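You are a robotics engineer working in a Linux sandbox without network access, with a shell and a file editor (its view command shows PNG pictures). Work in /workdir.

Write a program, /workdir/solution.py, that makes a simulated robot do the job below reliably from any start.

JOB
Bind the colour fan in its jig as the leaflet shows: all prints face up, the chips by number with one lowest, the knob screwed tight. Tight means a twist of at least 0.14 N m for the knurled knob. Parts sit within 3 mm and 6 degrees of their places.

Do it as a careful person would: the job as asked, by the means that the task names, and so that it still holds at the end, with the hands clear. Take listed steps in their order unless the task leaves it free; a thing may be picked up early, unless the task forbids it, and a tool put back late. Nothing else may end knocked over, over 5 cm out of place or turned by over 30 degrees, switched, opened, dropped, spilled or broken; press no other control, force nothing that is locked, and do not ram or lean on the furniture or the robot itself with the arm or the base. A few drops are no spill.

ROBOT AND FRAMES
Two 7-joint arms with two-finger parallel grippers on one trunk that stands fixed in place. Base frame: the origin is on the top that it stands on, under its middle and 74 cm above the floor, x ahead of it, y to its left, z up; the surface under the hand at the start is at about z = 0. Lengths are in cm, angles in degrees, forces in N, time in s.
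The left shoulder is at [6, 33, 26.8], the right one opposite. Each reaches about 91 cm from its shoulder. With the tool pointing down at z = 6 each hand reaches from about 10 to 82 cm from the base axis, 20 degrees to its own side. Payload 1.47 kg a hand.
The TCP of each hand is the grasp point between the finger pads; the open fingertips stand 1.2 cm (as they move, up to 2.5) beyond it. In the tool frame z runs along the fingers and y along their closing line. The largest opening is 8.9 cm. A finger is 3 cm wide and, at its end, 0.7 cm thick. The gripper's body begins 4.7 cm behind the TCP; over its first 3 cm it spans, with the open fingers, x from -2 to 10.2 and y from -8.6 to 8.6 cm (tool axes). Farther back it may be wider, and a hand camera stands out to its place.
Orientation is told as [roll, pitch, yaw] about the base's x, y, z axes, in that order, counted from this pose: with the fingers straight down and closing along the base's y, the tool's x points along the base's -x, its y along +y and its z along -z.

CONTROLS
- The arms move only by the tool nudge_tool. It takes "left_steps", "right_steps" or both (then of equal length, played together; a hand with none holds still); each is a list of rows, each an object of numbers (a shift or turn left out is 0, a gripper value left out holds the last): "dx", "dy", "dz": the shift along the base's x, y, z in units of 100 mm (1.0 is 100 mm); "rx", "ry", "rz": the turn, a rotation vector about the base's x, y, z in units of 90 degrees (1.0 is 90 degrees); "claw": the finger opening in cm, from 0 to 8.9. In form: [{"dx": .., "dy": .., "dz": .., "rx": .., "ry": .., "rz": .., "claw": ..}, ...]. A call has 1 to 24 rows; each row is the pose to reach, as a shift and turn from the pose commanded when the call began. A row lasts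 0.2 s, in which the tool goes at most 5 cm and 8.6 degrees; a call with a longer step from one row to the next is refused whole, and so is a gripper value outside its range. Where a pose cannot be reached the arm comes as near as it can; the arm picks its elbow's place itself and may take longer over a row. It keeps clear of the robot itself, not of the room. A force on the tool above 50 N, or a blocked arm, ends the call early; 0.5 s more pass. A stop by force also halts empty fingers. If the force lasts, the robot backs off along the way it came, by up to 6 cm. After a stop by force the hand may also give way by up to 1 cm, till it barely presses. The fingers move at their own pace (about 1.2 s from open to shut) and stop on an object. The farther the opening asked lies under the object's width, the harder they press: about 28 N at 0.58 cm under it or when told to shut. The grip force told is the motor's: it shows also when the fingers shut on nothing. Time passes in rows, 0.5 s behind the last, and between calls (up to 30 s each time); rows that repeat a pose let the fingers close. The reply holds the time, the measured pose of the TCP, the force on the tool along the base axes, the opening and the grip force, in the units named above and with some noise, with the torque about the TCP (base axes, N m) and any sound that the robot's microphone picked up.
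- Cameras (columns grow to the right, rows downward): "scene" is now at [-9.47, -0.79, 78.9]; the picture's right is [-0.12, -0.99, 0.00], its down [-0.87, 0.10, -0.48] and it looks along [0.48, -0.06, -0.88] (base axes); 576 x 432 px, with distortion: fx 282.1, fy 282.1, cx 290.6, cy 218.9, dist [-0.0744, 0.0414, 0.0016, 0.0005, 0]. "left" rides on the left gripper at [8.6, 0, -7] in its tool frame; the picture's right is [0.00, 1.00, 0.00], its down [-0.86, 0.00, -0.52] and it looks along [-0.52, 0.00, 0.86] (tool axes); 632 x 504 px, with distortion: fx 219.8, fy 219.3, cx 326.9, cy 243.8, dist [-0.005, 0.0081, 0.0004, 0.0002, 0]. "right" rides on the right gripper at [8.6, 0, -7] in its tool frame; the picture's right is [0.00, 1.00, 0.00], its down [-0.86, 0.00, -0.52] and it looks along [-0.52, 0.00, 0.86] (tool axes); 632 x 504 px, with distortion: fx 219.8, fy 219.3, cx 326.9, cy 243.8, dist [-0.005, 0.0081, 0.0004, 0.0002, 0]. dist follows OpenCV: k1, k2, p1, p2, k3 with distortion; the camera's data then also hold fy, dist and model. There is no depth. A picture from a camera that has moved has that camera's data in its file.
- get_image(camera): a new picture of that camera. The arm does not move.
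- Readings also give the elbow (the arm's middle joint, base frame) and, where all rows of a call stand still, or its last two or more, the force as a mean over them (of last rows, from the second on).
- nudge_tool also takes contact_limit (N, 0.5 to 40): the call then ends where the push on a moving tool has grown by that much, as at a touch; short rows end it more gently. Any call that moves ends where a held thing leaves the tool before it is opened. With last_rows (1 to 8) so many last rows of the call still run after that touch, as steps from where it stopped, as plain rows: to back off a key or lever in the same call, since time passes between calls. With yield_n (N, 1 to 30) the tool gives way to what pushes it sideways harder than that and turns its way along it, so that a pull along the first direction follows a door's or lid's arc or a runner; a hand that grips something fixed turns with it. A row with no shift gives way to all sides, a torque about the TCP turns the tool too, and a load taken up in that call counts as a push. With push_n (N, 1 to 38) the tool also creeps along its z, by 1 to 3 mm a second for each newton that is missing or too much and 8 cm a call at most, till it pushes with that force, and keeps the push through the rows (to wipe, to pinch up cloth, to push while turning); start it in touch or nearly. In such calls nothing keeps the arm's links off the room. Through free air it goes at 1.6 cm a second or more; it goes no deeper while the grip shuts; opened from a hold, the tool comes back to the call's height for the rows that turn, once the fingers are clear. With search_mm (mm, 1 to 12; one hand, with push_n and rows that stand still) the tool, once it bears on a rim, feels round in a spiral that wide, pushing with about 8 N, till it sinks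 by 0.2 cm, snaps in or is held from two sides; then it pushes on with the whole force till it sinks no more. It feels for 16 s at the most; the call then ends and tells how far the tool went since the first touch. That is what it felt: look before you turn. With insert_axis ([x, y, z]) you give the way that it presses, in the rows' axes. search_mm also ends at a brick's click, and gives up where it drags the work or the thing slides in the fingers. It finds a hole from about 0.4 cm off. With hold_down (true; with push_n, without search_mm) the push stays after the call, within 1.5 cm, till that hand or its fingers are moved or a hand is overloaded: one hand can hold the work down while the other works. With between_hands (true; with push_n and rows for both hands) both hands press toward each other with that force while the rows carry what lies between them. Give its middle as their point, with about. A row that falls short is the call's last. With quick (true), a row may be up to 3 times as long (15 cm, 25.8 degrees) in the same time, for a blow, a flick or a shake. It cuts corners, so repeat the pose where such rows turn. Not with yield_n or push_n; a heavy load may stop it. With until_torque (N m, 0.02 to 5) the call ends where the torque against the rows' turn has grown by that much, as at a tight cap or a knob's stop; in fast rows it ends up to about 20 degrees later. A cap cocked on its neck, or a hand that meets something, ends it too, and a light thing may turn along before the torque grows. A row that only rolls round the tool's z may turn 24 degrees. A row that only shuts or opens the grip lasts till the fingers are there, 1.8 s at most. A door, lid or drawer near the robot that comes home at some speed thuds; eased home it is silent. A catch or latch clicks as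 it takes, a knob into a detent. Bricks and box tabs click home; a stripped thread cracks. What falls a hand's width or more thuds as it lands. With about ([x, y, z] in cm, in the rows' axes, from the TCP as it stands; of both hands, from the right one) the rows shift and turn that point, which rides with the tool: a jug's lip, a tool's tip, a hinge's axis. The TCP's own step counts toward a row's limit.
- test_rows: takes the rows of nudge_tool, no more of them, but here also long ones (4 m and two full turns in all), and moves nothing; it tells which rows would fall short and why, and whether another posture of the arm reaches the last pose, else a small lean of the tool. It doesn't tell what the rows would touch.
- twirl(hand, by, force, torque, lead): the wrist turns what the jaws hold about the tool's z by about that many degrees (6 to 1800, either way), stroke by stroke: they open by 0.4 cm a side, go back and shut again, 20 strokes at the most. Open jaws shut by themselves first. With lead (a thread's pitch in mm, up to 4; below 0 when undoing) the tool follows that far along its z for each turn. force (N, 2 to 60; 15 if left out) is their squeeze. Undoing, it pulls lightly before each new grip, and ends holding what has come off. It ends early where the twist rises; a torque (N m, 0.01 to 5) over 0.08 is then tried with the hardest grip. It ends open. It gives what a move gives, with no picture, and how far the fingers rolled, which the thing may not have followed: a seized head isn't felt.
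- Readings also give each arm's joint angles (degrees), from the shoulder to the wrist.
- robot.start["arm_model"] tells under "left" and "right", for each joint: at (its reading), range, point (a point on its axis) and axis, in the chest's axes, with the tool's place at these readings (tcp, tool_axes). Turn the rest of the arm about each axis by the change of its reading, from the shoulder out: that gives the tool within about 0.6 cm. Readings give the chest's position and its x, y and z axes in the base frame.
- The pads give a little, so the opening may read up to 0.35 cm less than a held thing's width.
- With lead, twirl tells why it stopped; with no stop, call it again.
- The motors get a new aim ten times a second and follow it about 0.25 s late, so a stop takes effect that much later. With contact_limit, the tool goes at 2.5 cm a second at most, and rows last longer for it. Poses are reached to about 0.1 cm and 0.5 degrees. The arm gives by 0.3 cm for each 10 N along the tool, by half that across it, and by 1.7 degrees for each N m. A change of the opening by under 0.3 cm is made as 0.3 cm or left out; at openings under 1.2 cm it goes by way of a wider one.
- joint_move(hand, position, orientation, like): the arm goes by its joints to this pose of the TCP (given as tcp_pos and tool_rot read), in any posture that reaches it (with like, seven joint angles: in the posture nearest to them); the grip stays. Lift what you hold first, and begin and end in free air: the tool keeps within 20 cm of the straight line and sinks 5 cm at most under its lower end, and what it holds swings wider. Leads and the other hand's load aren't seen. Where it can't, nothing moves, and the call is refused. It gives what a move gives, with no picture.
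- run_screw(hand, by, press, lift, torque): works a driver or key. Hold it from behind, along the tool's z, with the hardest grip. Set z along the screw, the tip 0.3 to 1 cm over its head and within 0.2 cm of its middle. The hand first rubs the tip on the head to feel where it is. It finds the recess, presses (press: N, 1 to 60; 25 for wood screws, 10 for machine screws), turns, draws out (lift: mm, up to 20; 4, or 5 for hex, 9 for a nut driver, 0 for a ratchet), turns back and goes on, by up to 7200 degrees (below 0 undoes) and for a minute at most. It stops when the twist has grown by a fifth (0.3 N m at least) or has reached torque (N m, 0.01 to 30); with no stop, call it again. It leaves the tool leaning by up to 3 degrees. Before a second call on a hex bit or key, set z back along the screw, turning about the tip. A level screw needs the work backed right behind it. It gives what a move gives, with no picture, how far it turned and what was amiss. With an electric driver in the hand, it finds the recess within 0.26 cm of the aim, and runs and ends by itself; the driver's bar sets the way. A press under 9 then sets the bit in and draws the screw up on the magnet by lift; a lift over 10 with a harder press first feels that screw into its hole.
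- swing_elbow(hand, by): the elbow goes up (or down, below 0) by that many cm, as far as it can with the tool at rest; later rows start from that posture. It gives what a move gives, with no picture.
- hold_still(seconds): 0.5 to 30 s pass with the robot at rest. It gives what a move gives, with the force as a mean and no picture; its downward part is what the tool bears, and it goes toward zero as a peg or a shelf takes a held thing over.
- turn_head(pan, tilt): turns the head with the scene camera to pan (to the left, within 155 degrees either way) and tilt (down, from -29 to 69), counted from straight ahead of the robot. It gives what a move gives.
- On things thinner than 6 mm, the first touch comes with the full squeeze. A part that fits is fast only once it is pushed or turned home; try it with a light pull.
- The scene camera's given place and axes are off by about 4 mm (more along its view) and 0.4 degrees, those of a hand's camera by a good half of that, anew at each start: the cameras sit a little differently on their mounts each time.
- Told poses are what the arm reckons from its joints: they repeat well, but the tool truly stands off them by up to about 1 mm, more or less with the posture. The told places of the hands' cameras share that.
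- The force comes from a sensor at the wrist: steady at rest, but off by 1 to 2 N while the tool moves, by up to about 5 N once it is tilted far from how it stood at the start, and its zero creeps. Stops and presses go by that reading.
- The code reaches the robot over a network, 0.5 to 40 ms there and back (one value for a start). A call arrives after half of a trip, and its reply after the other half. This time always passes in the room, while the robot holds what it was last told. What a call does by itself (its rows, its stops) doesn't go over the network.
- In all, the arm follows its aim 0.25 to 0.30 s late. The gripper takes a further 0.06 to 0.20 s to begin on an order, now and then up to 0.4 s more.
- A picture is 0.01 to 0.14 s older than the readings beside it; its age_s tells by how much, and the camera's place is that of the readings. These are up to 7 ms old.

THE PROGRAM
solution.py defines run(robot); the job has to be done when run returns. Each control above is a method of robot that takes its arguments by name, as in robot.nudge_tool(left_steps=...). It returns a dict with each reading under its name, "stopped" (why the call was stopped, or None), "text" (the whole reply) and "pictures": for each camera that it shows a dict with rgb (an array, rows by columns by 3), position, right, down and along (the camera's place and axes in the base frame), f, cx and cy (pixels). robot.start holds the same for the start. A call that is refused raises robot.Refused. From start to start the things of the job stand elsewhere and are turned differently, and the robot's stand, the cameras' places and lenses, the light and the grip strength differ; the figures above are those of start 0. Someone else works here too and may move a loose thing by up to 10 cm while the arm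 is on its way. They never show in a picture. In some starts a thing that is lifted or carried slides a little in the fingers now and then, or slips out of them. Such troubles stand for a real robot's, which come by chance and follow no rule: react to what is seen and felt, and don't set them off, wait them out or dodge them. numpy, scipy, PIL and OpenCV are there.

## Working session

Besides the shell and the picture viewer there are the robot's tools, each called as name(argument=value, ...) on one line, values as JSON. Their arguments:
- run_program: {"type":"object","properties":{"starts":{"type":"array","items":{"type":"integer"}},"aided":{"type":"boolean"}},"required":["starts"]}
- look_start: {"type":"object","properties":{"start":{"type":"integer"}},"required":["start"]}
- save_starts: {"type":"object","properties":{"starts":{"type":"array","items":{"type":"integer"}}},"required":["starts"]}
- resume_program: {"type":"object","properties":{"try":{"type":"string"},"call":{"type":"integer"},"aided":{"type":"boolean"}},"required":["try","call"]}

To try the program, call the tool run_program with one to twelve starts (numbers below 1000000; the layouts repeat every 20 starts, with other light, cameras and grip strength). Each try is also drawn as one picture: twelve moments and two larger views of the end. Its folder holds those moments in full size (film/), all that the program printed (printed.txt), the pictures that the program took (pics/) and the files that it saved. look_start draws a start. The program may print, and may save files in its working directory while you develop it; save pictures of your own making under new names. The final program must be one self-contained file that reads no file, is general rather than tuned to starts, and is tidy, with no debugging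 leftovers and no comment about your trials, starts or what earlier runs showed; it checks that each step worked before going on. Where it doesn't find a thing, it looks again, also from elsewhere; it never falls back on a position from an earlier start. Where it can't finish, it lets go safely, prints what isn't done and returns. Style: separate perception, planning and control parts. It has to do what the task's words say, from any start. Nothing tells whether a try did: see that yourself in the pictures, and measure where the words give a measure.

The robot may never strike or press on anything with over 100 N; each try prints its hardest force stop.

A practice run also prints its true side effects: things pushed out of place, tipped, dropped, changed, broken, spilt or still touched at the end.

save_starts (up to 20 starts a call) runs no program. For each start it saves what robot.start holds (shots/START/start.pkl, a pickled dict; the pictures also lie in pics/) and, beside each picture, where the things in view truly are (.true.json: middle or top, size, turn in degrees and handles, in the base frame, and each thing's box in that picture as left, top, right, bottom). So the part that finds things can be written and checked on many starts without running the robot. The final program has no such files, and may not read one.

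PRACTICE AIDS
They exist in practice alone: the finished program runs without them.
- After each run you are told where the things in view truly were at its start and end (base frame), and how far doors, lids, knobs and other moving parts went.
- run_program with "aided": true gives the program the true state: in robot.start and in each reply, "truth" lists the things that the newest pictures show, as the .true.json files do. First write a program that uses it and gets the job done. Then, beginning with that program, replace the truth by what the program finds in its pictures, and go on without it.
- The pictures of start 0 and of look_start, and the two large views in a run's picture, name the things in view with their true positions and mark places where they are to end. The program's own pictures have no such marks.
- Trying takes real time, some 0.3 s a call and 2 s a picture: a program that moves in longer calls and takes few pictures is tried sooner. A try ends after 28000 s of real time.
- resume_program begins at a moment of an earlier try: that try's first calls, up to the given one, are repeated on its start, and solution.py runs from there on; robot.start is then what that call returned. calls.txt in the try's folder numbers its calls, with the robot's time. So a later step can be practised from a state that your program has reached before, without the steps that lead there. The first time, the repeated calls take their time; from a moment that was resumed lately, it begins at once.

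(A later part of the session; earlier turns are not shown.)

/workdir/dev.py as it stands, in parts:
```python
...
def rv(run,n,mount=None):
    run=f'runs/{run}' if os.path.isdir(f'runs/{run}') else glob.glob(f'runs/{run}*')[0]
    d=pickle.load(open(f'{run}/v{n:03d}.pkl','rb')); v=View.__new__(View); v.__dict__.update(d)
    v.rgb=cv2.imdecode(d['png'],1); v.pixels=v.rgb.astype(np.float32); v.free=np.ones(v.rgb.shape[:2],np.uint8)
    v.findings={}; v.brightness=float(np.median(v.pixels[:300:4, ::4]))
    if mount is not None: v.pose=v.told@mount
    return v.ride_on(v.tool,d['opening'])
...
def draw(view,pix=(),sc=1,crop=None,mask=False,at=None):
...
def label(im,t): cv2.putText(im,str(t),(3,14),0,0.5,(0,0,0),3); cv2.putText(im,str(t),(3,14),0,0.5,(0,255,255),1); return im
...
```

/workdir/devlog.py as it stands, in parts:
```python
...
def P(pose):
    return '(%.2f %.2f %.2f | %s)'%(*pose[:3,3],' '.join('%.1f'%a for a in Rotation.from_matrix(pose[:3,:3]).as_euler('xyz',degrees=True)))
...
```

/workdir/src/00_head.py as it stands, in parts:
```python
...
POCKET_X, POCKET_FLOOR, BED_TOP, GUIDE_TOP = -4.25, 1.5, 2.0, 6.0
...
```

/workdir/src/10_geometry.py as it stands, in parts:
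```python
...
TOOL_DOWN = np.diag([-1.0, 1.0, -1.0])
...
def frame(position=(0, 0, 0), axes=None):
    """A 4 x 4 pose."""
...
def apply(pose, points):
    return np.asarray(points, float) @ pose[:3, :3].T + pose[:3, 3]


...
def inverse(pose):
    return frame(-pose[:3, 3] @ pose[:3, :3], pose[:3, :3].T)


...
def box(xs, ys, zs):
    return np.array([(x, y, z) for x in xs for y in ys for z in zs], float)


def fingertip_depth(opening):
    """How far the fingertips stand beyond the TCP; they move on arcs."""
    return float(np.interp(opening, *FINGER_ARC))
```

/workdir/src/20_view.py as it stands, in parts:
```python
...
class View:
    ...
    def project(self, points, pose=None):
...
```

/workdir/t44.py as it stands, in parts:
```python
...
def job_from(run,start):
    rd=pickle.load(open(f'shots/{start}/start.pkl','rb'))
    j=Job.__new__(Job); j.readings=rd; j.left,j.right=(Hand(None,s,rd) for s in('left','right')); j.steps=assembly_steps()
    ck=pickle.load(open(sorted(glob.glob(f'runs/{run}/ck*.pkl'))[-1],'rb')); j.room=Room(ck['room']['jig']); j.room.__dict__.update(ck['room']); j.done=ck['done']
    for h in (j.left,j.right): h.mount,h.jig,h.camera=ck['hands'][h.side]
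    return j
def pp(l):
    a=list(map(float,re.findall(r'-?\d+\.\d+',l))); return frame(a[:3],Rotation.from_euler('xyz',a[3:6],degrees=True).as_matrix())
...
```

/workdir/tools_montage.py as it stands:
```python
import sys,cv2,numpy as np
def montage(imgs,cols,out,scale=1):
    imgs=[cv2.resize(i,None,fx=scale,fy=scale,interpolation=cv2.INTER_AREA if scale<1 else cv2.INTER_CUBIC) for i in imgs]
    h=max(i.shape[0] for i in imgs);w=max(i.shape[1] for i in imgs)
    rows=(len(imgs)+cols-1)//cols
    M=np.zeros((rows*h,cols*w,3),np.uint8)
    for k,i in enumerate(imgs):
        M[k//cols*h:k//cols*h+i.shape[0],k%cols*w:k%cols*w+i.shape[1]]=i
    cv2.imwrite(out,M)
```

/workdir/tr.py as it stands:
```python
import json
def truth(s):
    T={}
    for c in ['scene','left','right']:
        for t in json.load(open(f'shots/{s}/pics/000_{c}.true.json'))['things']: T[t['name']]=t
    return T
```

```bash
cd /workdir; cat src/70_hand.py; cat src/00_head.py
```

```text
# =============================================================================
# Control: one hand
# =============================================================================

class Mishap(Exception):
    """Something went wrong that another attempt may set right."""


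class Refusal(Mishap):
    """The robot refused a call, and nothing moved."""


class Unfinished(Exception):
    """The job cannot be finished."""


class Hand:
    """An arm with its gripper and camera. `readings` is shared and always the newest.

    `held` is the pose of the held part in the tool frame, `jig` the jig's pose as this arm finds it.
    While it `seeks_brass`, the jig's yellow guides are left out of its pictures.
    """

    def __init__(self, robot, side, readings):
        self.robot, self.side, self.readings = robot, side, readings
        chest = frame(readings["chest position"], np.array(readings["chest axes"]).T)
        self.arm = Arm(readings["arm_model"][side], chest)
        self.camera = inverse(self.pose) @ View(readings["pictures"][side]).told
        self.mount = np.eye(4)
        self.seeks_brass = False
        self.jig = self.held = self.held_width = self.taken_at = None

    def read(self, name):
        return np.array(self.readings[f"{self.side}_{name}"], float)

    @property
    def pose(self):
        turn = Rotation.from_euler("xyz", self.read("tool_rot"), degrees=True).as_matrix()
        return frame(self.read("tcp_pos"), turn @ TOOL_DOWN)

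    @property
    def opening(self):
        return float(self.read("finger_gap"))

    @property
    def angles(self):
        return self.read("joint angles")

    def call(self, control, **arguments):
        try:
            reply = getattr(self.robot, control)(**arguments)
        except self.robot.Refused as refusal:
            raise Refusal(f"the {self.side} arm refused a move ({refusal})") from refusal
        self.readings.update(reply)
        return reply

    def look(self):
        view = View(self.robot.get_image(camera=self.side)["pictures"][self.side], self.mount)
        if self.seeks_brass:
            Jig().hide_guides(view, self.jig)
        return view.ride_on(view.told @ inverse(self.camera), self.opening)

    def move(self, *waypoints, stride=3.5, **options):
        """Goes straight through the waypoints; returns why it was stopped, or None."""
        poses = path_through(self.pose, waypoints, stride, 8.0)
        poses.append(poses[-1])
        for first in range(0, len(poses), 24):
            start = self.pose
            rows = [dict(zip(("dx", "dy", "dz", "rx", "ry", "rz"),
                             np.r_[(pose[:3, 3] - start[:3, 3]) / 10, turn_between(start, pose) / 90].tolist()))
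                    for pose in poses[first:first + 24]]
            stopped = self.call("nudge_tool", **{f"{self.side}_steps": rows}, **options)["stopped"]
            if self.held is not None and not self.holds():
                raise Mishap("it slipped out of the fingers")
            if stopped:
                return stopped
        return None

    def is_at(self, pose, within):
        return distance(self.pose, pose) < within and np.linalg.norm(turn_between(self.pose, pose)) < 6 * within

    def go(self, *waypoints):
        """A move through free air."""
        if all(self.is_at(pose, 0.15) for pose in waypoints):
            return
        for way in (waypoints, waypoints[-1:]):
            if self.move(*way):
                raise Mishap(f"the {self.side} hand was stopped on its way")
            if self.is_at(waypoints[-1], 0.5):
                return
        raise Mishap(f"the {self.side} hand fell short of its place")

    def press(self, *waypoints, stride=0.12, force=3):
        """A slow move that ends at a touch; tells whether it did."""
        return bool(self.move(*waypoints, stride=stride, contact_limit=force))

    def bear(self):
        """Bears down lightly. If only one finger rests on something, returns the direction of the other."""
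        torque = self.read("wrist_torque")
        self.move(self.pose, self.pose, self.pose, push_n=DRAG_FORCE)
        twist = (self.read("wrist_torque") - torque) @ self.pose[:3, 0]
        log('bear', twist, torque, self.read("wrist_torque"))  #dev
        return np.sign(twist) * unit(self.pose[:3, 1] * (1, 1, 0)) if abs(twist) > 0.07 else None

    def draw(self, shifts):
        """Draws the fingertips along, bearing on what is under them, until something holds them up."""
        self.bear()
        for shift in shifts:
            count = int(np.ceil(np.linalg.norm(shift) / 7 - 0.02))
            for _ in range(count):
                goal = shifted(self.pose, shift / count)
                if self.move(goal, stride=0.32, push_n=DRAG_FORCE, contact_limit=DRAG_LIMIT):
                    return

    def swing_to(self, pose, angles):
        """Goes by the joints to a pose, in the posture given."""
        if self.is_at(pose, 0.5) and np.abs(self.angles - angles).max() < 5:
            return
        turn = Rotation.from_matrix(pose[:3, :3] @ TOOL_DOWN).as_euler("xyz", degrees=True)
        if self.call("joint_move", hand=self.side, position=pose[:3, 3].tolist(),
                     orientation=turn.tolist(), like=angles.tolist())["stopped"]:
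            raise Mishap(f"the {self.side} arm was stopped on its way")

    def set_opening(self, opening):
        if abs(opening - self.opening) > 0.15:
            self.call("nudge_tool", **{f"{self.side}_steps": [{"claw": float(opening)}, {}]})

    def grip(self, pose, width):
        """Shuts on the part at a pose, which the fingers centre between them; tells whether they hold it."""
        opening = self.opening
        self.set_opening(width - 0.45 if width > 1.5 else 0.0)
        self.held_width, self.taken_at = width, pose
        if not self.holds():
            self.set_opening(opening)
            return False
        self.held = inverse(self.pose) @ pose
        self.held[1, 3] = 0.0
        return True

    def holds(self):
        return abs(self.opening - self.held_width) < 0.25 and self.read("finger_force") > 3

    def release(self, opening):
        self.held = None
        self.set_opening(opening)


"""Binds the colour fan: post, back cover, chips 1 to 12, title cover, washer, knob."""

from contextlib import suppress
from functools import cached_property
from itertools import chain, combinations, product

import cv2
import numpy as np
from scipy.optimize import least_squares
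from scipy.spatial.transform import Rotation

# All lengths are in cm, angles in degrees.

# The gripper: openings, and how far the fingertips then stand beyond the TCP.
FINGER_ARC = ((0.0, 2.0, 3.6, 5.0, 6.0, 7.0, 8.9), (2.48, 2.53, 2.47, 2.31, 2.13, 1.9, 1.26))
PAD_WIDTH, PAD_TIP = 3.0, 2.5

# Heights of what a part can rest on.
TABLE_TOP, PLATE_TOP, RACK_TOP, WASHER_REST, RAIL_TOP = 0.0, 1.0, 1.2, 1.9, 2.0

# The jig, from the middle of its plate with x toward the guides.
POCKET_X, POCKET_FLOOR, BED_TOP, GUIDE_TOP = -4.25, 1.5, 2.0, 6.0
STRIP_X, LEAFLET_X = -0.25, 20.5

# The parts.
STRIP_WIDTH, STRIP_HOLE_X, CHIP_THICKNESS, COVER_THICKNESS = 3.6, -4.0, 0.24, 0.3
POST_HEAD_HEIGHT, POST_WIDTH, POST_SHOULDER, POST_LENGTH = 0.4, 0.8, 4.4, 5.5
WASHER_WIDTH, WASHER_THICKNESS, HOLE_WIDTH = 2.2, 0.4, 0.9
KNOB_WIDTH, KNOB_HEIGHT, THREAD_PITCH_MM = 2.4, 1.35, 1.25
POST_TOP = POCKET_FLOOR + POST_LENGTH

# Heights of the TCP on its way and of the underside of what it carries; limits of the arms.
TRAVEL_HEIGHT, CARRY_HEIGHT = 14.0, 7.8
JOINT_SLACK, LEFT_LIMIT, TRESPASS_LIMIT, TRUNK_RADIUS = 6.0, 51.0, 17.0, 11.0

# The places (ahead of the jig and to either side of it) from which the table is searched.
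OVERVIEWS = ((-3, 21), (6, 25), (9, 0), (11, 14), (-7, 12), (-7, 33), (13, 36), (3, 45))

# The twist (N m) that the knob is tightened with; 0.14 counts as tight.
KNOB_TWIST = 0.2

# How often a part is handled before the job is given up.
ATTEMPTS = 24

# The push (N) on a part that is dragged, the pull at which that ends, and the push on one that hangs on the post.
DRAG_FORCE, DRAG_LIMIT, TAMP_FORCE = 4.0, 16.0, 6.0

# The change of colour per pixel that makes a clear edge; how much larger a strip looks than it is.
EDGE_STRENGTH, EDGE_BLOOM = 4.0, 0.035

WOOD, STEEL, PAPER, INK = (130, 104, 78), (165, 163, 163), (228, 228, 228), (45, 46, 48)
CREAM, STRIPE_GREEN, PLATE_BLUE = (232, 220, 178), (60, 102, 92), (92, 103, 112)
CHIP_COLOURS = ((173, 55, 52), (210, 114, 55), (221, 187, 46), (62, 116, 68), (48, 132, 139), (58, 80, 164),
                (91, 62, 132), (214, 141, 169), (112, 80, 62), (89, 91, 98), (166, 169, 178), (217, 219, 223))

# The numbers on the chips' labels, in cells of 0.15 cm.
NUMBERS = """
......++.... ....++++.... ....+++..... .....++++... ...++++++... .....++.....
....+##+.... ...+####+... ...+####+... ....+###+... ...#####+... ...+####+...
....###+.... ...###+##... ...##+##+... ....+###+... ...##++++... ...##++##...
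....+##+.... ...##++##... ...##.+##... ....####+... ...##+...... ...##+.#+...
.....+#+.... ...##++##... .....+##+... ....#+##+... ...#####.... ...##+......
.....+##.... ......+#+... .....+##.... ...+#+##+... ...##+##+... ...##+##+...
.....+##.... .....+##+... .....+##+... ...+#.##+... ...++.+##... ...######...
.....+##.... .....##+.... ......+#+... ...##.##+... ......+##... ...##++##...
.....+##.... ....+#+..... ...##.+##... ...##+##+... ...##.+##... ...##++##...
.....+#+.... ...+##+..... ...##.+#+... ..+######... ...##++##... ...##++##...
.....+#+.... ...#####+... ...#####+... ...+++##+... ...#####+... ...#####+...
.....+#+.... ...######... ...+###+.... ......+#+... ...+####.... ...+####+...
...++++++... .....++..... .....++..... ..++...+++.. ...+++..++.. ..++...++...
...######... ...+####+... ....####+... .+##+.####+. ..+##+.+##.. .+##..####+.
...+++###... ...##+###... ...+##+#+... +###++##+##. .+###++###.. +###++##+##.
......##+... ...##.+##... ...##+.##... ++##+##+.##. .++##+++##.. ++##++#+.##+
.....+##.... ...##++#+... ...##+.##... ..##+##+.##. ...##+.+##.. ..##++#+.##+
.....##+.... ...+####+... ...##++##... ..##+##+.##. ...##+.+##.. ..##+...+##.
.....##+.... ...#####+... ...+#####... ..##+##+.##. ...##+.+##.. ..##....##+.
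....+##..... ...##.+##... ....+++##... ..##+##+.##. ...##+.+##.. ..##...+##..
....##+..... ...##.+##... .......##... ..##+##+.##. ...##+.+##.. ..##..+##...
....##+..... ...##++##... ...+#++##... ..##+##+.##. ...##+.+##.. ..##+.##+...
...+##+..... ...#####+... ...+####+... ..##++#####. ...##+.+##.. ..##.+##+++.
...+##...... ....####.... ....####.... ..##+.+###+. ...##+.+##.. ..##.+#####+
"""
```

```bash
cd /workdir; python3 - <<'E'
from dev import *
ims=[]
for n in (31,32,33,37,38,39,41,42,43):
    v=rv('034_start43',n)
    c=v.project(np.array([[30,2,3.0]]))[0] if hasattr(v,'project') else None
    ims.append(label(draw(v,[np.array([c])],sc=2,crop=(130,110)),n))
cv2.imwrite('/tmp/a.png',np.vstack([np.hstack([cv2.resize(i,(520,440)) for i in ims[k:k+3]]) for k in (0,3,6)]))
E
```

```text
(no output)
```

View /tmp/a.png

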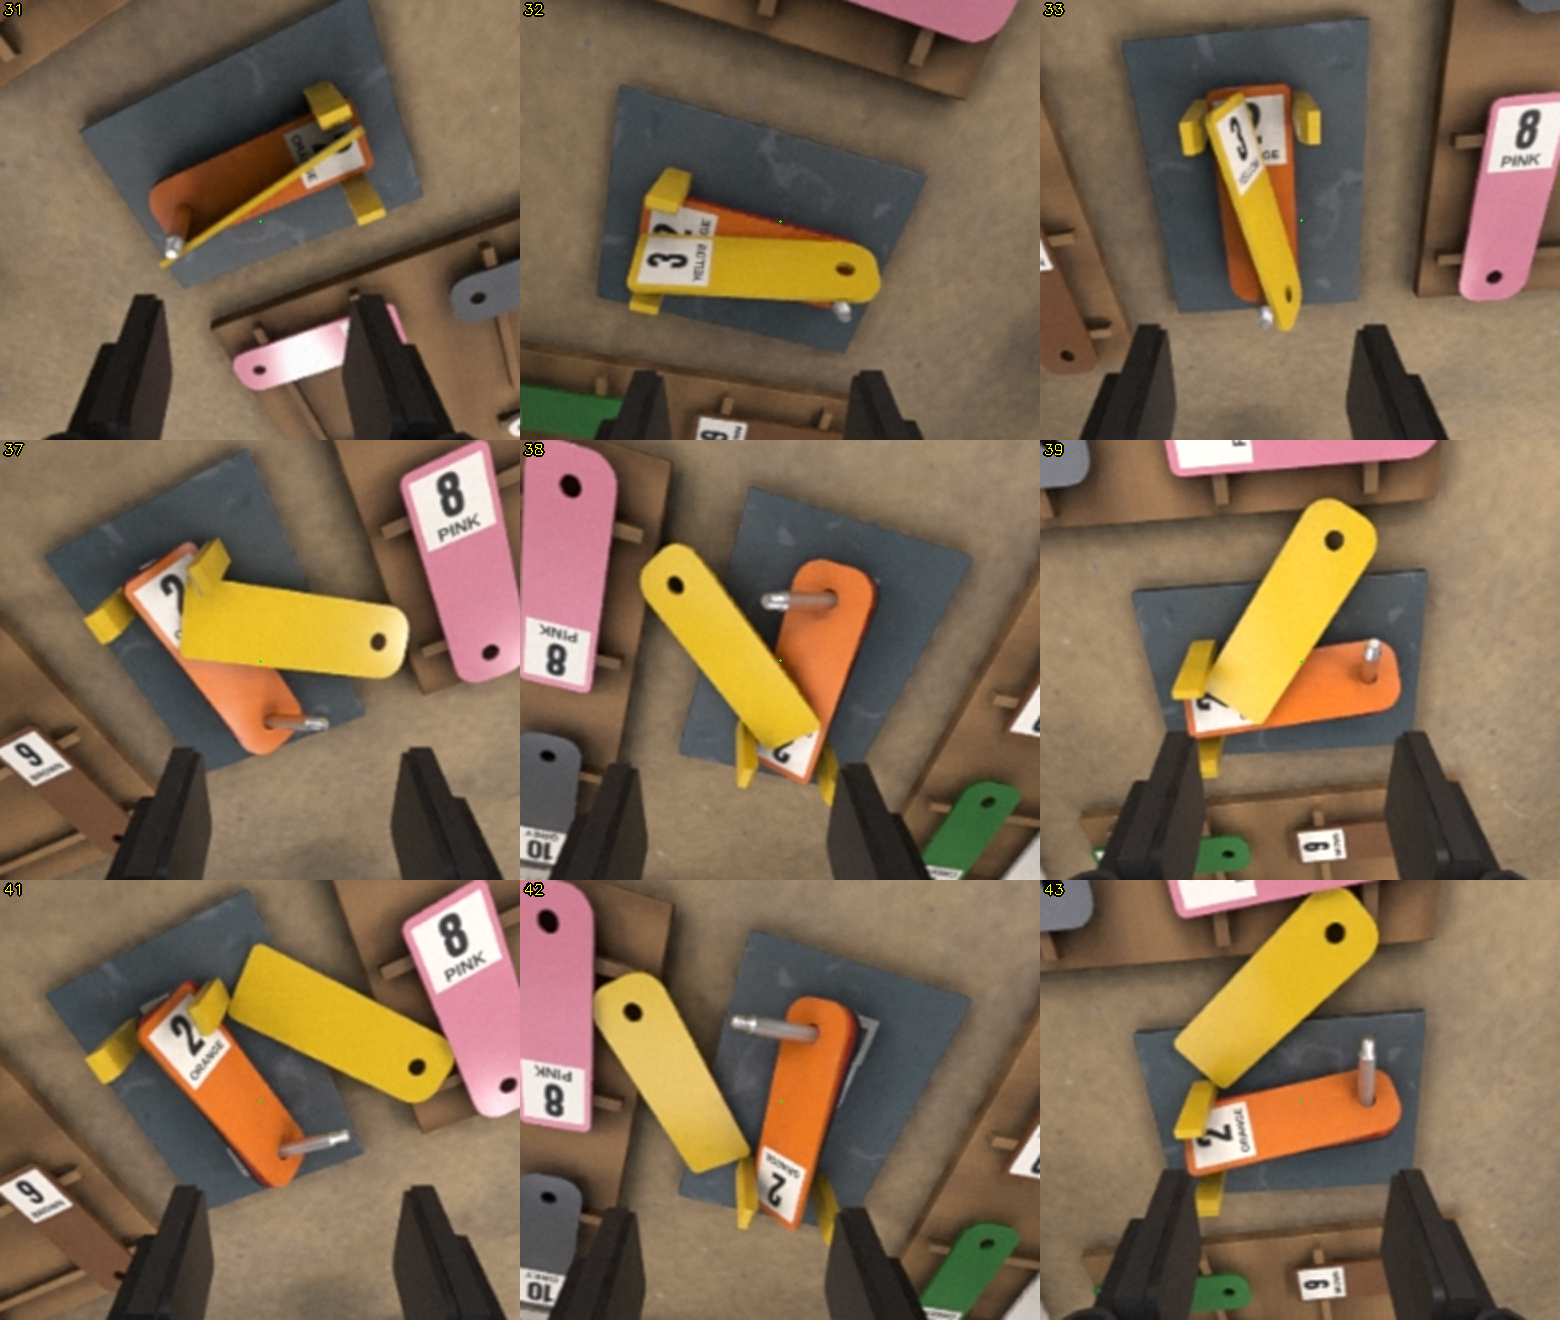

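```bash
cd /workdir; cat src/10_geometry.py | sed -n 1,100p; grep -n "CALIB" runs/034_start43/log.txt; grep -n "class Jig" -A60 src/30_parts.py | head -120
```

```text
# =============================================================================
# Geometry
# =============================================================================

UP = np.array([0.0, 0.0, 1.0])
TOOL_DOWN = np.diag([-1.0, 1.0, -1.0])


def unit(v):
    v = np.asarray(v, float)
    return v / np.maximum(np.linalg.norm(v, axis=-1, keepdims=True), 1e-9)


def frame(position=(0, 0, 0), axes=None):
    """A 4 x 4 pose."""
    pose = np.eye(4)
    pose[:3, 3] = position
    if axes is not None:
        pose[:3, :3] = axes
    return pose


def spin(x=0.0, y=0.0, z=0.0):
    """The rotation matrix of a rotation vector in degrees."""
    return cv2.Rodrigues(np.radians([float(x), float(y), float(z)]))[0]


def level(x, y, z, heading=0.0):
    return frame((x, y, z), spin(z=heading))


def offset(values):
    """The pose of a shift (three values) and a rotation vector (three values)."""
    return frame(values[:3], spin(*values[3:6]))


def shifted(pose, by):
    return frame(pose[:3, 3] + by, pose[:3, :3])


def raised(pose, height):
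    return frame((pose[0, 3], pose[1, 3], height), pose[:3, :3])


def apply(pose, points):
    return np.asarray(points, float) @ pose[:3, :3].T + pose[:3, 3]


def lowest(pose, points):
    return float(apply(pose, points)[:, 2].min())


def inverse(pose):
    return frame(-pose[:3, 3] @ pose[:3, :3], pose[:3, :3].T)


def turn_between(a, b):
    """The rotation vector (degrees, base axes) that turns pose a into pose b."""
    return Rotation.from_matrix(b[:3, :3] @ a[:3, :3].T).as_rotvec(degrees=True)


def distance(a, b):
    return float(np.linalg.norm(a[:3, 3] - b[:3, 3]))


def between(a, b, share):
    return frame(a[:3, 3] + share * (b[:3, 3] - a[:3, 3]),
                 spin(*(share * turn_between(a, b))) @ a[:3, :3])


def heading(pose):
    return bearing(pose[:3, 0])


def tilt(pose):
    return float(np.degrees(np.arccos(np.clip(pose[2, 2], -1, 1))))


def bearing(vector):
    return float(np.degrees(np.arctan2(vector[1], vector[0])))


def wrapped(angle, period=360.0):
    return (angle + period / 2) % period - period / 2


def tool_axes(yaw, lean=0.0):
    """Fingers down. The camera stands toward `yaw`; with `lean` the wrist leans toward it."""
    return spin(z=yaw + 180) @ spin(y=-lean) @ TOOL_DOWN


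def box(xs, ys, zs):
    return np.array([(x, y, z) for x in xs for y in ys for z in zs], float)


def fingertip_depth(opening):
    """How far the fingertips stand beyond the TCP; they move on arcs."""
    return float(np.interp(opening, *FINGER_ARC))


20:CALIB right (-0.18 0.01 0.19 | 0.3 -0.1 0.2) (30.93 4.07 0.00 | 0.0 0.0 -0.3) 0.93
44:CALIB left (-0.16 -0.10 -0.03 | 0.1 0.3 -0.8) (30.81 4.13 0.00 | 0.0 0.0 0.6) 0.96
46:class Jig:
47-    """Pose: on the table under the middle of the plate, x toward the guides."""
48-
49-    name = "jig"
50-    outline = (Outline.rectangle(-7.5, 7.5, -5.5, 5.5, PLATE_TOP, 1.0, (30, 22))
51-               + Outline.line((3.6, -2.65), (4.85, -2.65), GUIDE_TOP, 5.0, 4)
52-               + Outline.line((4.85, 2.65), (3.6, 2.65), GUIDE_TOP, 5.0, 4))
53-    bed = (Outline.line((-3.0, -1.21), (5.2, -1.21), BED_TOP, 1.0, 14)
54-           + Outline.line((5.2, 1.21), (-3.0, 1.21), BED_TOP, 1.0, 14)
55-           + Outline.line((-5.2, -1.32), (-3.4, -1.32), BED_TOP, 1.0, 6)
56-           + Outline.line((-3.4, 1.32), (-5.2, 1.32), BED_TOP, 1.0, 6))
57-    empty = (outline + bed + Outline.line((5.22, -1.1), (5.22, 1.1), BED_TOP, 1.0, 6)
58-             + Outline.line((-5.52, 1.2), (-5.52, -1.2), BED_TOP, 1.0, 6))
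59-    mouth = bed + Outline.line((-3.37, 0.8), (-3.37, -0.8), BED_TOP, 0.5, 10)
60-    pattern = Pattern(17.5, 13.5, 0.4, WOOD, [(patch(-7.5, 7.5, -5.5, 5.5), PLATE_BLUE)], coolness)
61-
62-    def guides_shown(self, view, pose):
63-        """Whether yellow stands where the guides should."""
64-        for side in (-1, 1):
65-            colours = view.colours(apply(pose, box((3.7, 4.2, 4.7), side * np.array([1.8, 2.3, 2.8]), (4, 5, 6))))
66-            if ((blueness(colours) < 0.62) & (colours[:, 1] > 0.75 * colours[:, 0])).sum() < 4:
67-                return False
68-        return True
69-
70-    def hide_guides(self, view, pose):
71-        """Leaves the guides of the full jig out of a picture. Seen across the stack, only a guide's top shows."""
72-        for side in (-1, 1):
73-            low = PLATE_TOP if apply(inverse(pose), view.eye)[1] * side > 1.85 else GUIDE_TOP - 0.55
74-            view.cover(apply(pose, box((3.6, 4.85), (1.85 * side, 2.65 * side), (low, GUIDE_TOP))))
75-
76-    def fit(self, views, pose, doubt=0.3, tries=6):
77-        return fit_pose(views, self.outline, pose, (doubt, doubt, 0, 0, 0, 5 * doubt), tries=tries, enough=0.8)
78-
79-    def calibrate(self, views, pose):
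80-        """From views of the empty jig: the correction of the camera's pose, the jig's pose and the quality."""
81-        def predict(values, view):
82-            return self.empty.seen(view, pose @ level(*values[6:8], 0, values[8]), view.told @ offset(values[:6]))
83-        values = None
84-        for count in range(1, len(views) + 1):
85-            values, quality = fit_edges(views[:count], predict, (0.2,) * 3 + (0.3,) * 3 + (0.4, 0.4, 1.0),
86-                                        (9, 6, 4, 3, 2), values)
87-        return offset(values[:6]), pose @ level(*values[6:8], 0, values[8]), quality
88-
89-    def aim(self, view, pose):
90-        """The pose by the mouth of the pocket, in a picture that also shows the post over it."""
91-        return fit_pose([view], self.mouth, pose, (0.08, 0.08, 0, 0, 0, 0.2), (2.5, 2, 2))[0]
92-
93-    def find(self, view):
94-        found = []
95-        for guess in self.pattern.search(view, PLATE_TOP, range(0, 180, 4), 4):
96-            for turn in (0, 180):
97-                pose, quality = self.fit([view], raised(guess, 0) @ level(0, 0, 0, turn))
98-                if self.guides_shown(view, pose):
99-                    found.append((pose, quality))
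100-        return found
101-
102-
103-class Part:
104-    """A part that is found by its outline and told by its colour.
105-
106-    A kind of part gives `bare`, points that show its own colour, and `beside`, groups of points just
```

```bash
cd /workdir; cat t48.py; cat t44.py; cat mk.py; cat devlog.py
```

```text
from t44 import *
def job_at(run,start,done):
    j=job_from(run,start); ck=pickle.load(open(f'runs/{run}/ck{done:02d}.pkl','rb')); j.room.__dict__.update(ck['room']); j.done=done; return j
def plan_turn(j,step,pose,attempt=0,verbose=0):
    for k,((take,leave),hand) in enumerate(product(step.transfers(pose,j.room,attempt),j.hands_for(pose[:3,3]))):
        c=[j.room.is_clear(t,step.opening) for t in (take,leave)]
        ok=None
        if all(c):
            way=j.room.way(hand.arm,take,leave,apply(inverse(take)@pose,step.part.hull),step.opening)
            ok=j.room.posture_for(hand.arm,[take,*way],step.opening) is not None
        if k<verbose or ok: print(k,hand.side,P(inverse(j.room.jig)@take),P(inverse(j.room.jig)@leave),c,ok)
        if ok: return
from dev import *
import re
# which drag is planned for the poses seen in chaos runs
def job_from(run,start):
    rd=pickle.load(open(f'shots/{start}/start.pkl','rb'))
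    j=Job.__new__(Job); j.readings=rd; j.left,j.right=(Hand(None,s,rd) for s in('left','right')); j.steps=assembly_steps()
    ck=pickle.load(open(sorted(glob.glob(f'runs/{run}/ck*.pkl'))[-1],'rb')); j.room=Room(ck['room']['jig']); j.room.__dict__.update(ck['room']); j.done=ck['done']
    for h in (j.left,j.right): h.mount,h.jig,h.camera=ck['hands'][h.side]
    return j
def pp(l):
    a=list(map(float,re.findall(r'-?\d+\.\d+',l))); return frame(a[:3],Rotation.from_euler('xyz',a[3:6],degrees=True).as_matrix())
def plan_drag(j,step,pose,attempt=0):
    for k,(route,press,hand) in enumerate(product(rolled(j.room.escapes(pose),attempt),step.presses(pose),j.hands_for(pose[:3,3]))):
        way=[shifted(press,s) for s in np.cumsum([np.zeros(3),*route],0)]
        if j.room.posture_for(hand.arm,way,0.0) is not None: return k,hand.side,P(inverse(j.room.jig)@press),np.array(route)[:,:2].round(1).tolist()
if __name__=='__main__':
  for s in (0,2,5,8,14,16):
    run=f'026_start{s}'; j=job_from(run,s)
    L=open(f'runs/{run}/log.txt').read().split('\n')
    i=max(k for k,l in enumerate(L) if 'CHAOS drop' in l)
    l=[l for l in L[i:] if l.startswith('RESULT')][0]; l=l[l.index('('):]
    t=time.time(); print(s,l,plan_drag(j,j.steps[j.done],j.room.jig@pp(l)),'%.1fs'%(time.time()-t))
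import pickle,subprocess
def mk(conf):
    L=[]
    for s,c in conf.items():
        d=pickle.load(open(f'shots/{s}/start.pkl','rb')); L.append((list(d['right_tcp_pos'])+list(d['left_tcp_pos']),c))
    open('cS.py','w').write(open('cR.py').read().replace("eval(open('/workdir/conf.txt').read()) if False else __CONF__",repr(L)))
    subprocess.run('./build.sh chaos.py cS.py',shell=True,check=True)
# ---- development only ----
import pickle as _pk, time as _tm
_LOG=open('log.txt','w')
def log(*a):
    print(*[P(x) if getattr(x,'shape',0)==(4,4) else np.round(x,2).tolist() if isinstance(x,(np.ndarray,float)) else x for x in a],file=_LOG,flush=True)
def P(pose):
    return '(%.2f %.2f %.2f | %s)'%(*pose[:3,3],' '.join('%.1f'%a for a in Rotation.from_matrix(pose[:3,:3]).as_euler('xyz',degrees=True)))
_N=[0,0]
_call0=Hand.call
def _call(self,control,**a):
    _N[0]+=1
    try: r=_call0(self,control,**a)
    except Mishap as e:
        log('  #%d'%_N[0],self.side,control,'REFUSED',str(e)[:300]); raise
    s=self.side
    extra=[l for l in r['text'].split('\n') if not l.startswith(('left_','right_','clock','chest','head pan','left joints','right joints','stopped in'))]
    log('  #%d'%_N[0],s[0],control[:5],{k:v for k,v in a.items() if not k.endswith('steps') and k not in('like','hand','position','orientation')} or '','t',r['clock'],*r[s+'_tcp_pos'],'|',*r[s+'_tool_rot'],'F',*r[s+'_force'],'Tz',r[s+'_wrist_torque'][2],'gap',r[s+'_finger_gap'],r[s+'_finger_force'],'q',*np.round(r[s+'_joint angles']).astype(int).tolist(),'STOP' if r['stopped'] else '',(r['stopped'] or '').replace('the force on the tool changed by as much as was asked','TOUCH').replace("; the commanded pose now lies on the row's line, as far along as the tool got",'')[:200],' '.join(extra)[:400])
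    return r
Hand.call=_call
_look0=Hand.look
def _look(self,name=''):
    _N[0]+=1; _N[1]+=1
    v=_look0(self); v.number=_N[1]
    d={k:x for k,x in v.__dict__.items() if k not in('pixels','rgb','free','tones','brass')}; d['png']=cv2.imencode('.png',v.rgb)[1]; d['opening']=self.opening; d['side']=self.side
    _pk.dump(d,open('v%03d.pkl'%_N[1],'wb')); log('  #%d'%_N[0],'look',self.side,'v%03d'%_N[1],name)
    return v
Hand.look=_look
def resumed(robot,s):
    rd=_pk.load(open(f'/workdir/shots/{s}/start.pkl','rb')); L,R=Hand(robot,'left',rd),Hand(robot,'right',rd)
    log('start keys',list(robot.start.keys())); R.call('hold_still',seconds=0.5)
    return L,R

_run0=run
def run(robot):
    import traceback
    t=_tm.process_time()
    try: _run0(robot)
    except Exception: print(traceback.format_exc()[-900:])
    print('cpu %.0f calls %d looks %d'%(_tm.process_time()-t,_N[0],_N[1]))

import os as _os
def checkpoint(job):
    _pk.dump(dict(done=job.done,room=job.room.__dict__,busy=job.busy and job.busy.side,hands={h.side:(h.mount,h.jig,h.camera) for h in (job.left,job.right)},call=_N[0]),open('ck%02d.pkl'%job.done,'wb'))
def resume_from(folder,done,start):
    """Replaces Job's start by a saved state."""
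    def init(self,robot):
        self.robot=robot; self.readings=_pk.load(open(f'/workdir/shots/{start}/start.pkl','rb'))
        self.left,self.right=(Hand(robot,s,self.readings) for s in('left','right'))
        ck=_pk.load(open(f'/workdir/runs/{folder}/ck{done:02d}.pkl','rb'))
        self.steps=assembly_steps(); self.done=ck['done']; self.overviews={}; self.trail=[]; self.free_side=None
        self.room=Room(ck['room']['jig']); self.room.__dict__.update(ck['room'])
        for h in (self.left,self.right): h.mount,h.jig,h.camera=ck['hands'][h.side]
        self.busy=ck['busy'] and getattr(self,ck['busy'])
        self.readings.update({k:v for k,v in robot.start.items() if k!='arm_model'}); self.right.call('hold_still',seconds=0.5)
    Job.__init__=init; Job.prepare=lambda self:None
```

```bash
cd /workdir; python3 - <<'E'
from t48 import *
j=job_from('034_start43',3)
jig=j.right.jig
tool=frame((30.21,-1.68,5.23),Rotation.from_euler('xyz',(-22.5,29.6,-135),degrees=True).as_matrix()@TOOL_DOWN)
T=inverse(jig)@tool
print(P(T)); print(T[:3,:3])
op=5.08; half,tip=op/2,fingertip_depth(op)
for s in (1,-1):
    print(s,apply(T,box((-1.5,1.5),(s*half,s*(half+.7)),(tip,tip-3.7))))
print(j.room.stack_top)
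chip=inverse(jig)@pp('(30.36 -0.35 2.69 | -160.1 -10.7 53.0)')
print(apply(chip,j.steps[4].part.hull))
E
```

```text
(-0.68 -5.73 5.23 | -157.5 -29.6 45.3)
[[ 0.61  0.79  0.05]
 [ 0.62 -0.52  0.59]
 [ 0.49 -0.33 -0.8 ]]
1 [[ 0.52 -6.6   1.8 ]
 [ 0.33 -8.8   4.77]
 [ 1.07 -6.97  1.57]
 [ 0.89 -9.16  4.54]
 [ 2.35 -4.75  3.28]
 [ 2.17 -6.95  6.25]
 [ 2.9  -5.11  3.05]
 [ 2.72 -7.31  6.02]]
-1 [[-3.49 -3.98  3.49]
 [-3.68 -6.18  6.46]
 [-4.05 -3.62  3.72]
 [-4.23 -5.82  6.7 ]
 [-1.66 -2.13  4.97]
 [-1.84 -4.33  7.94]
 [-2.21 -1.77  5.2 ]
 [-2.39 -3.97  8.18]]
2.7800000000000002
[[-5.16 -7.89  2.49]
 [-5.2  -7.81  2.27]
 [-2.31 -9.73  1.29]
 [-2.35 -9.65  1.07]
 [ 1.31  0.77  4.53]
 [ 1.27  0.85  4.31]
 [ 4.16 -1.07  3.33]
 [ 4.12 -0.99  3.11]]
```

```bash
cd /workdir; python3 - <<'E'
from t48 import *
j=job_from('034_start43',3)
jig=j.right.jig
post=apply(jig,[(POCKET_X,0,z) for z in np.arange(2.8,7.01,0.3)])
top=apply(jig,[(x,y,2.78) for x in np.arange(-5.7,5.3,0.5) for y in (-1.8,1.8)])
ims=[]
for n in (32,35,36,38,39,40,42,43,48):
    v=rv('034_start43',n)
    c=v.project(apply(jig,[(-1,-2,3.0)]))[0]
    ims.append(label(draw(v,[v.project(post),v.project(top)],sc=2.4,crop=(110,92),at=c),n))
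cv2.imwrite('/tmp/a.png',np.vstack([np.hstack([cv2.resize(i,(528,442)) for i in ims[k:k+3]]) for k in (0,3,6)]))
E
```

```text
(no output)
```

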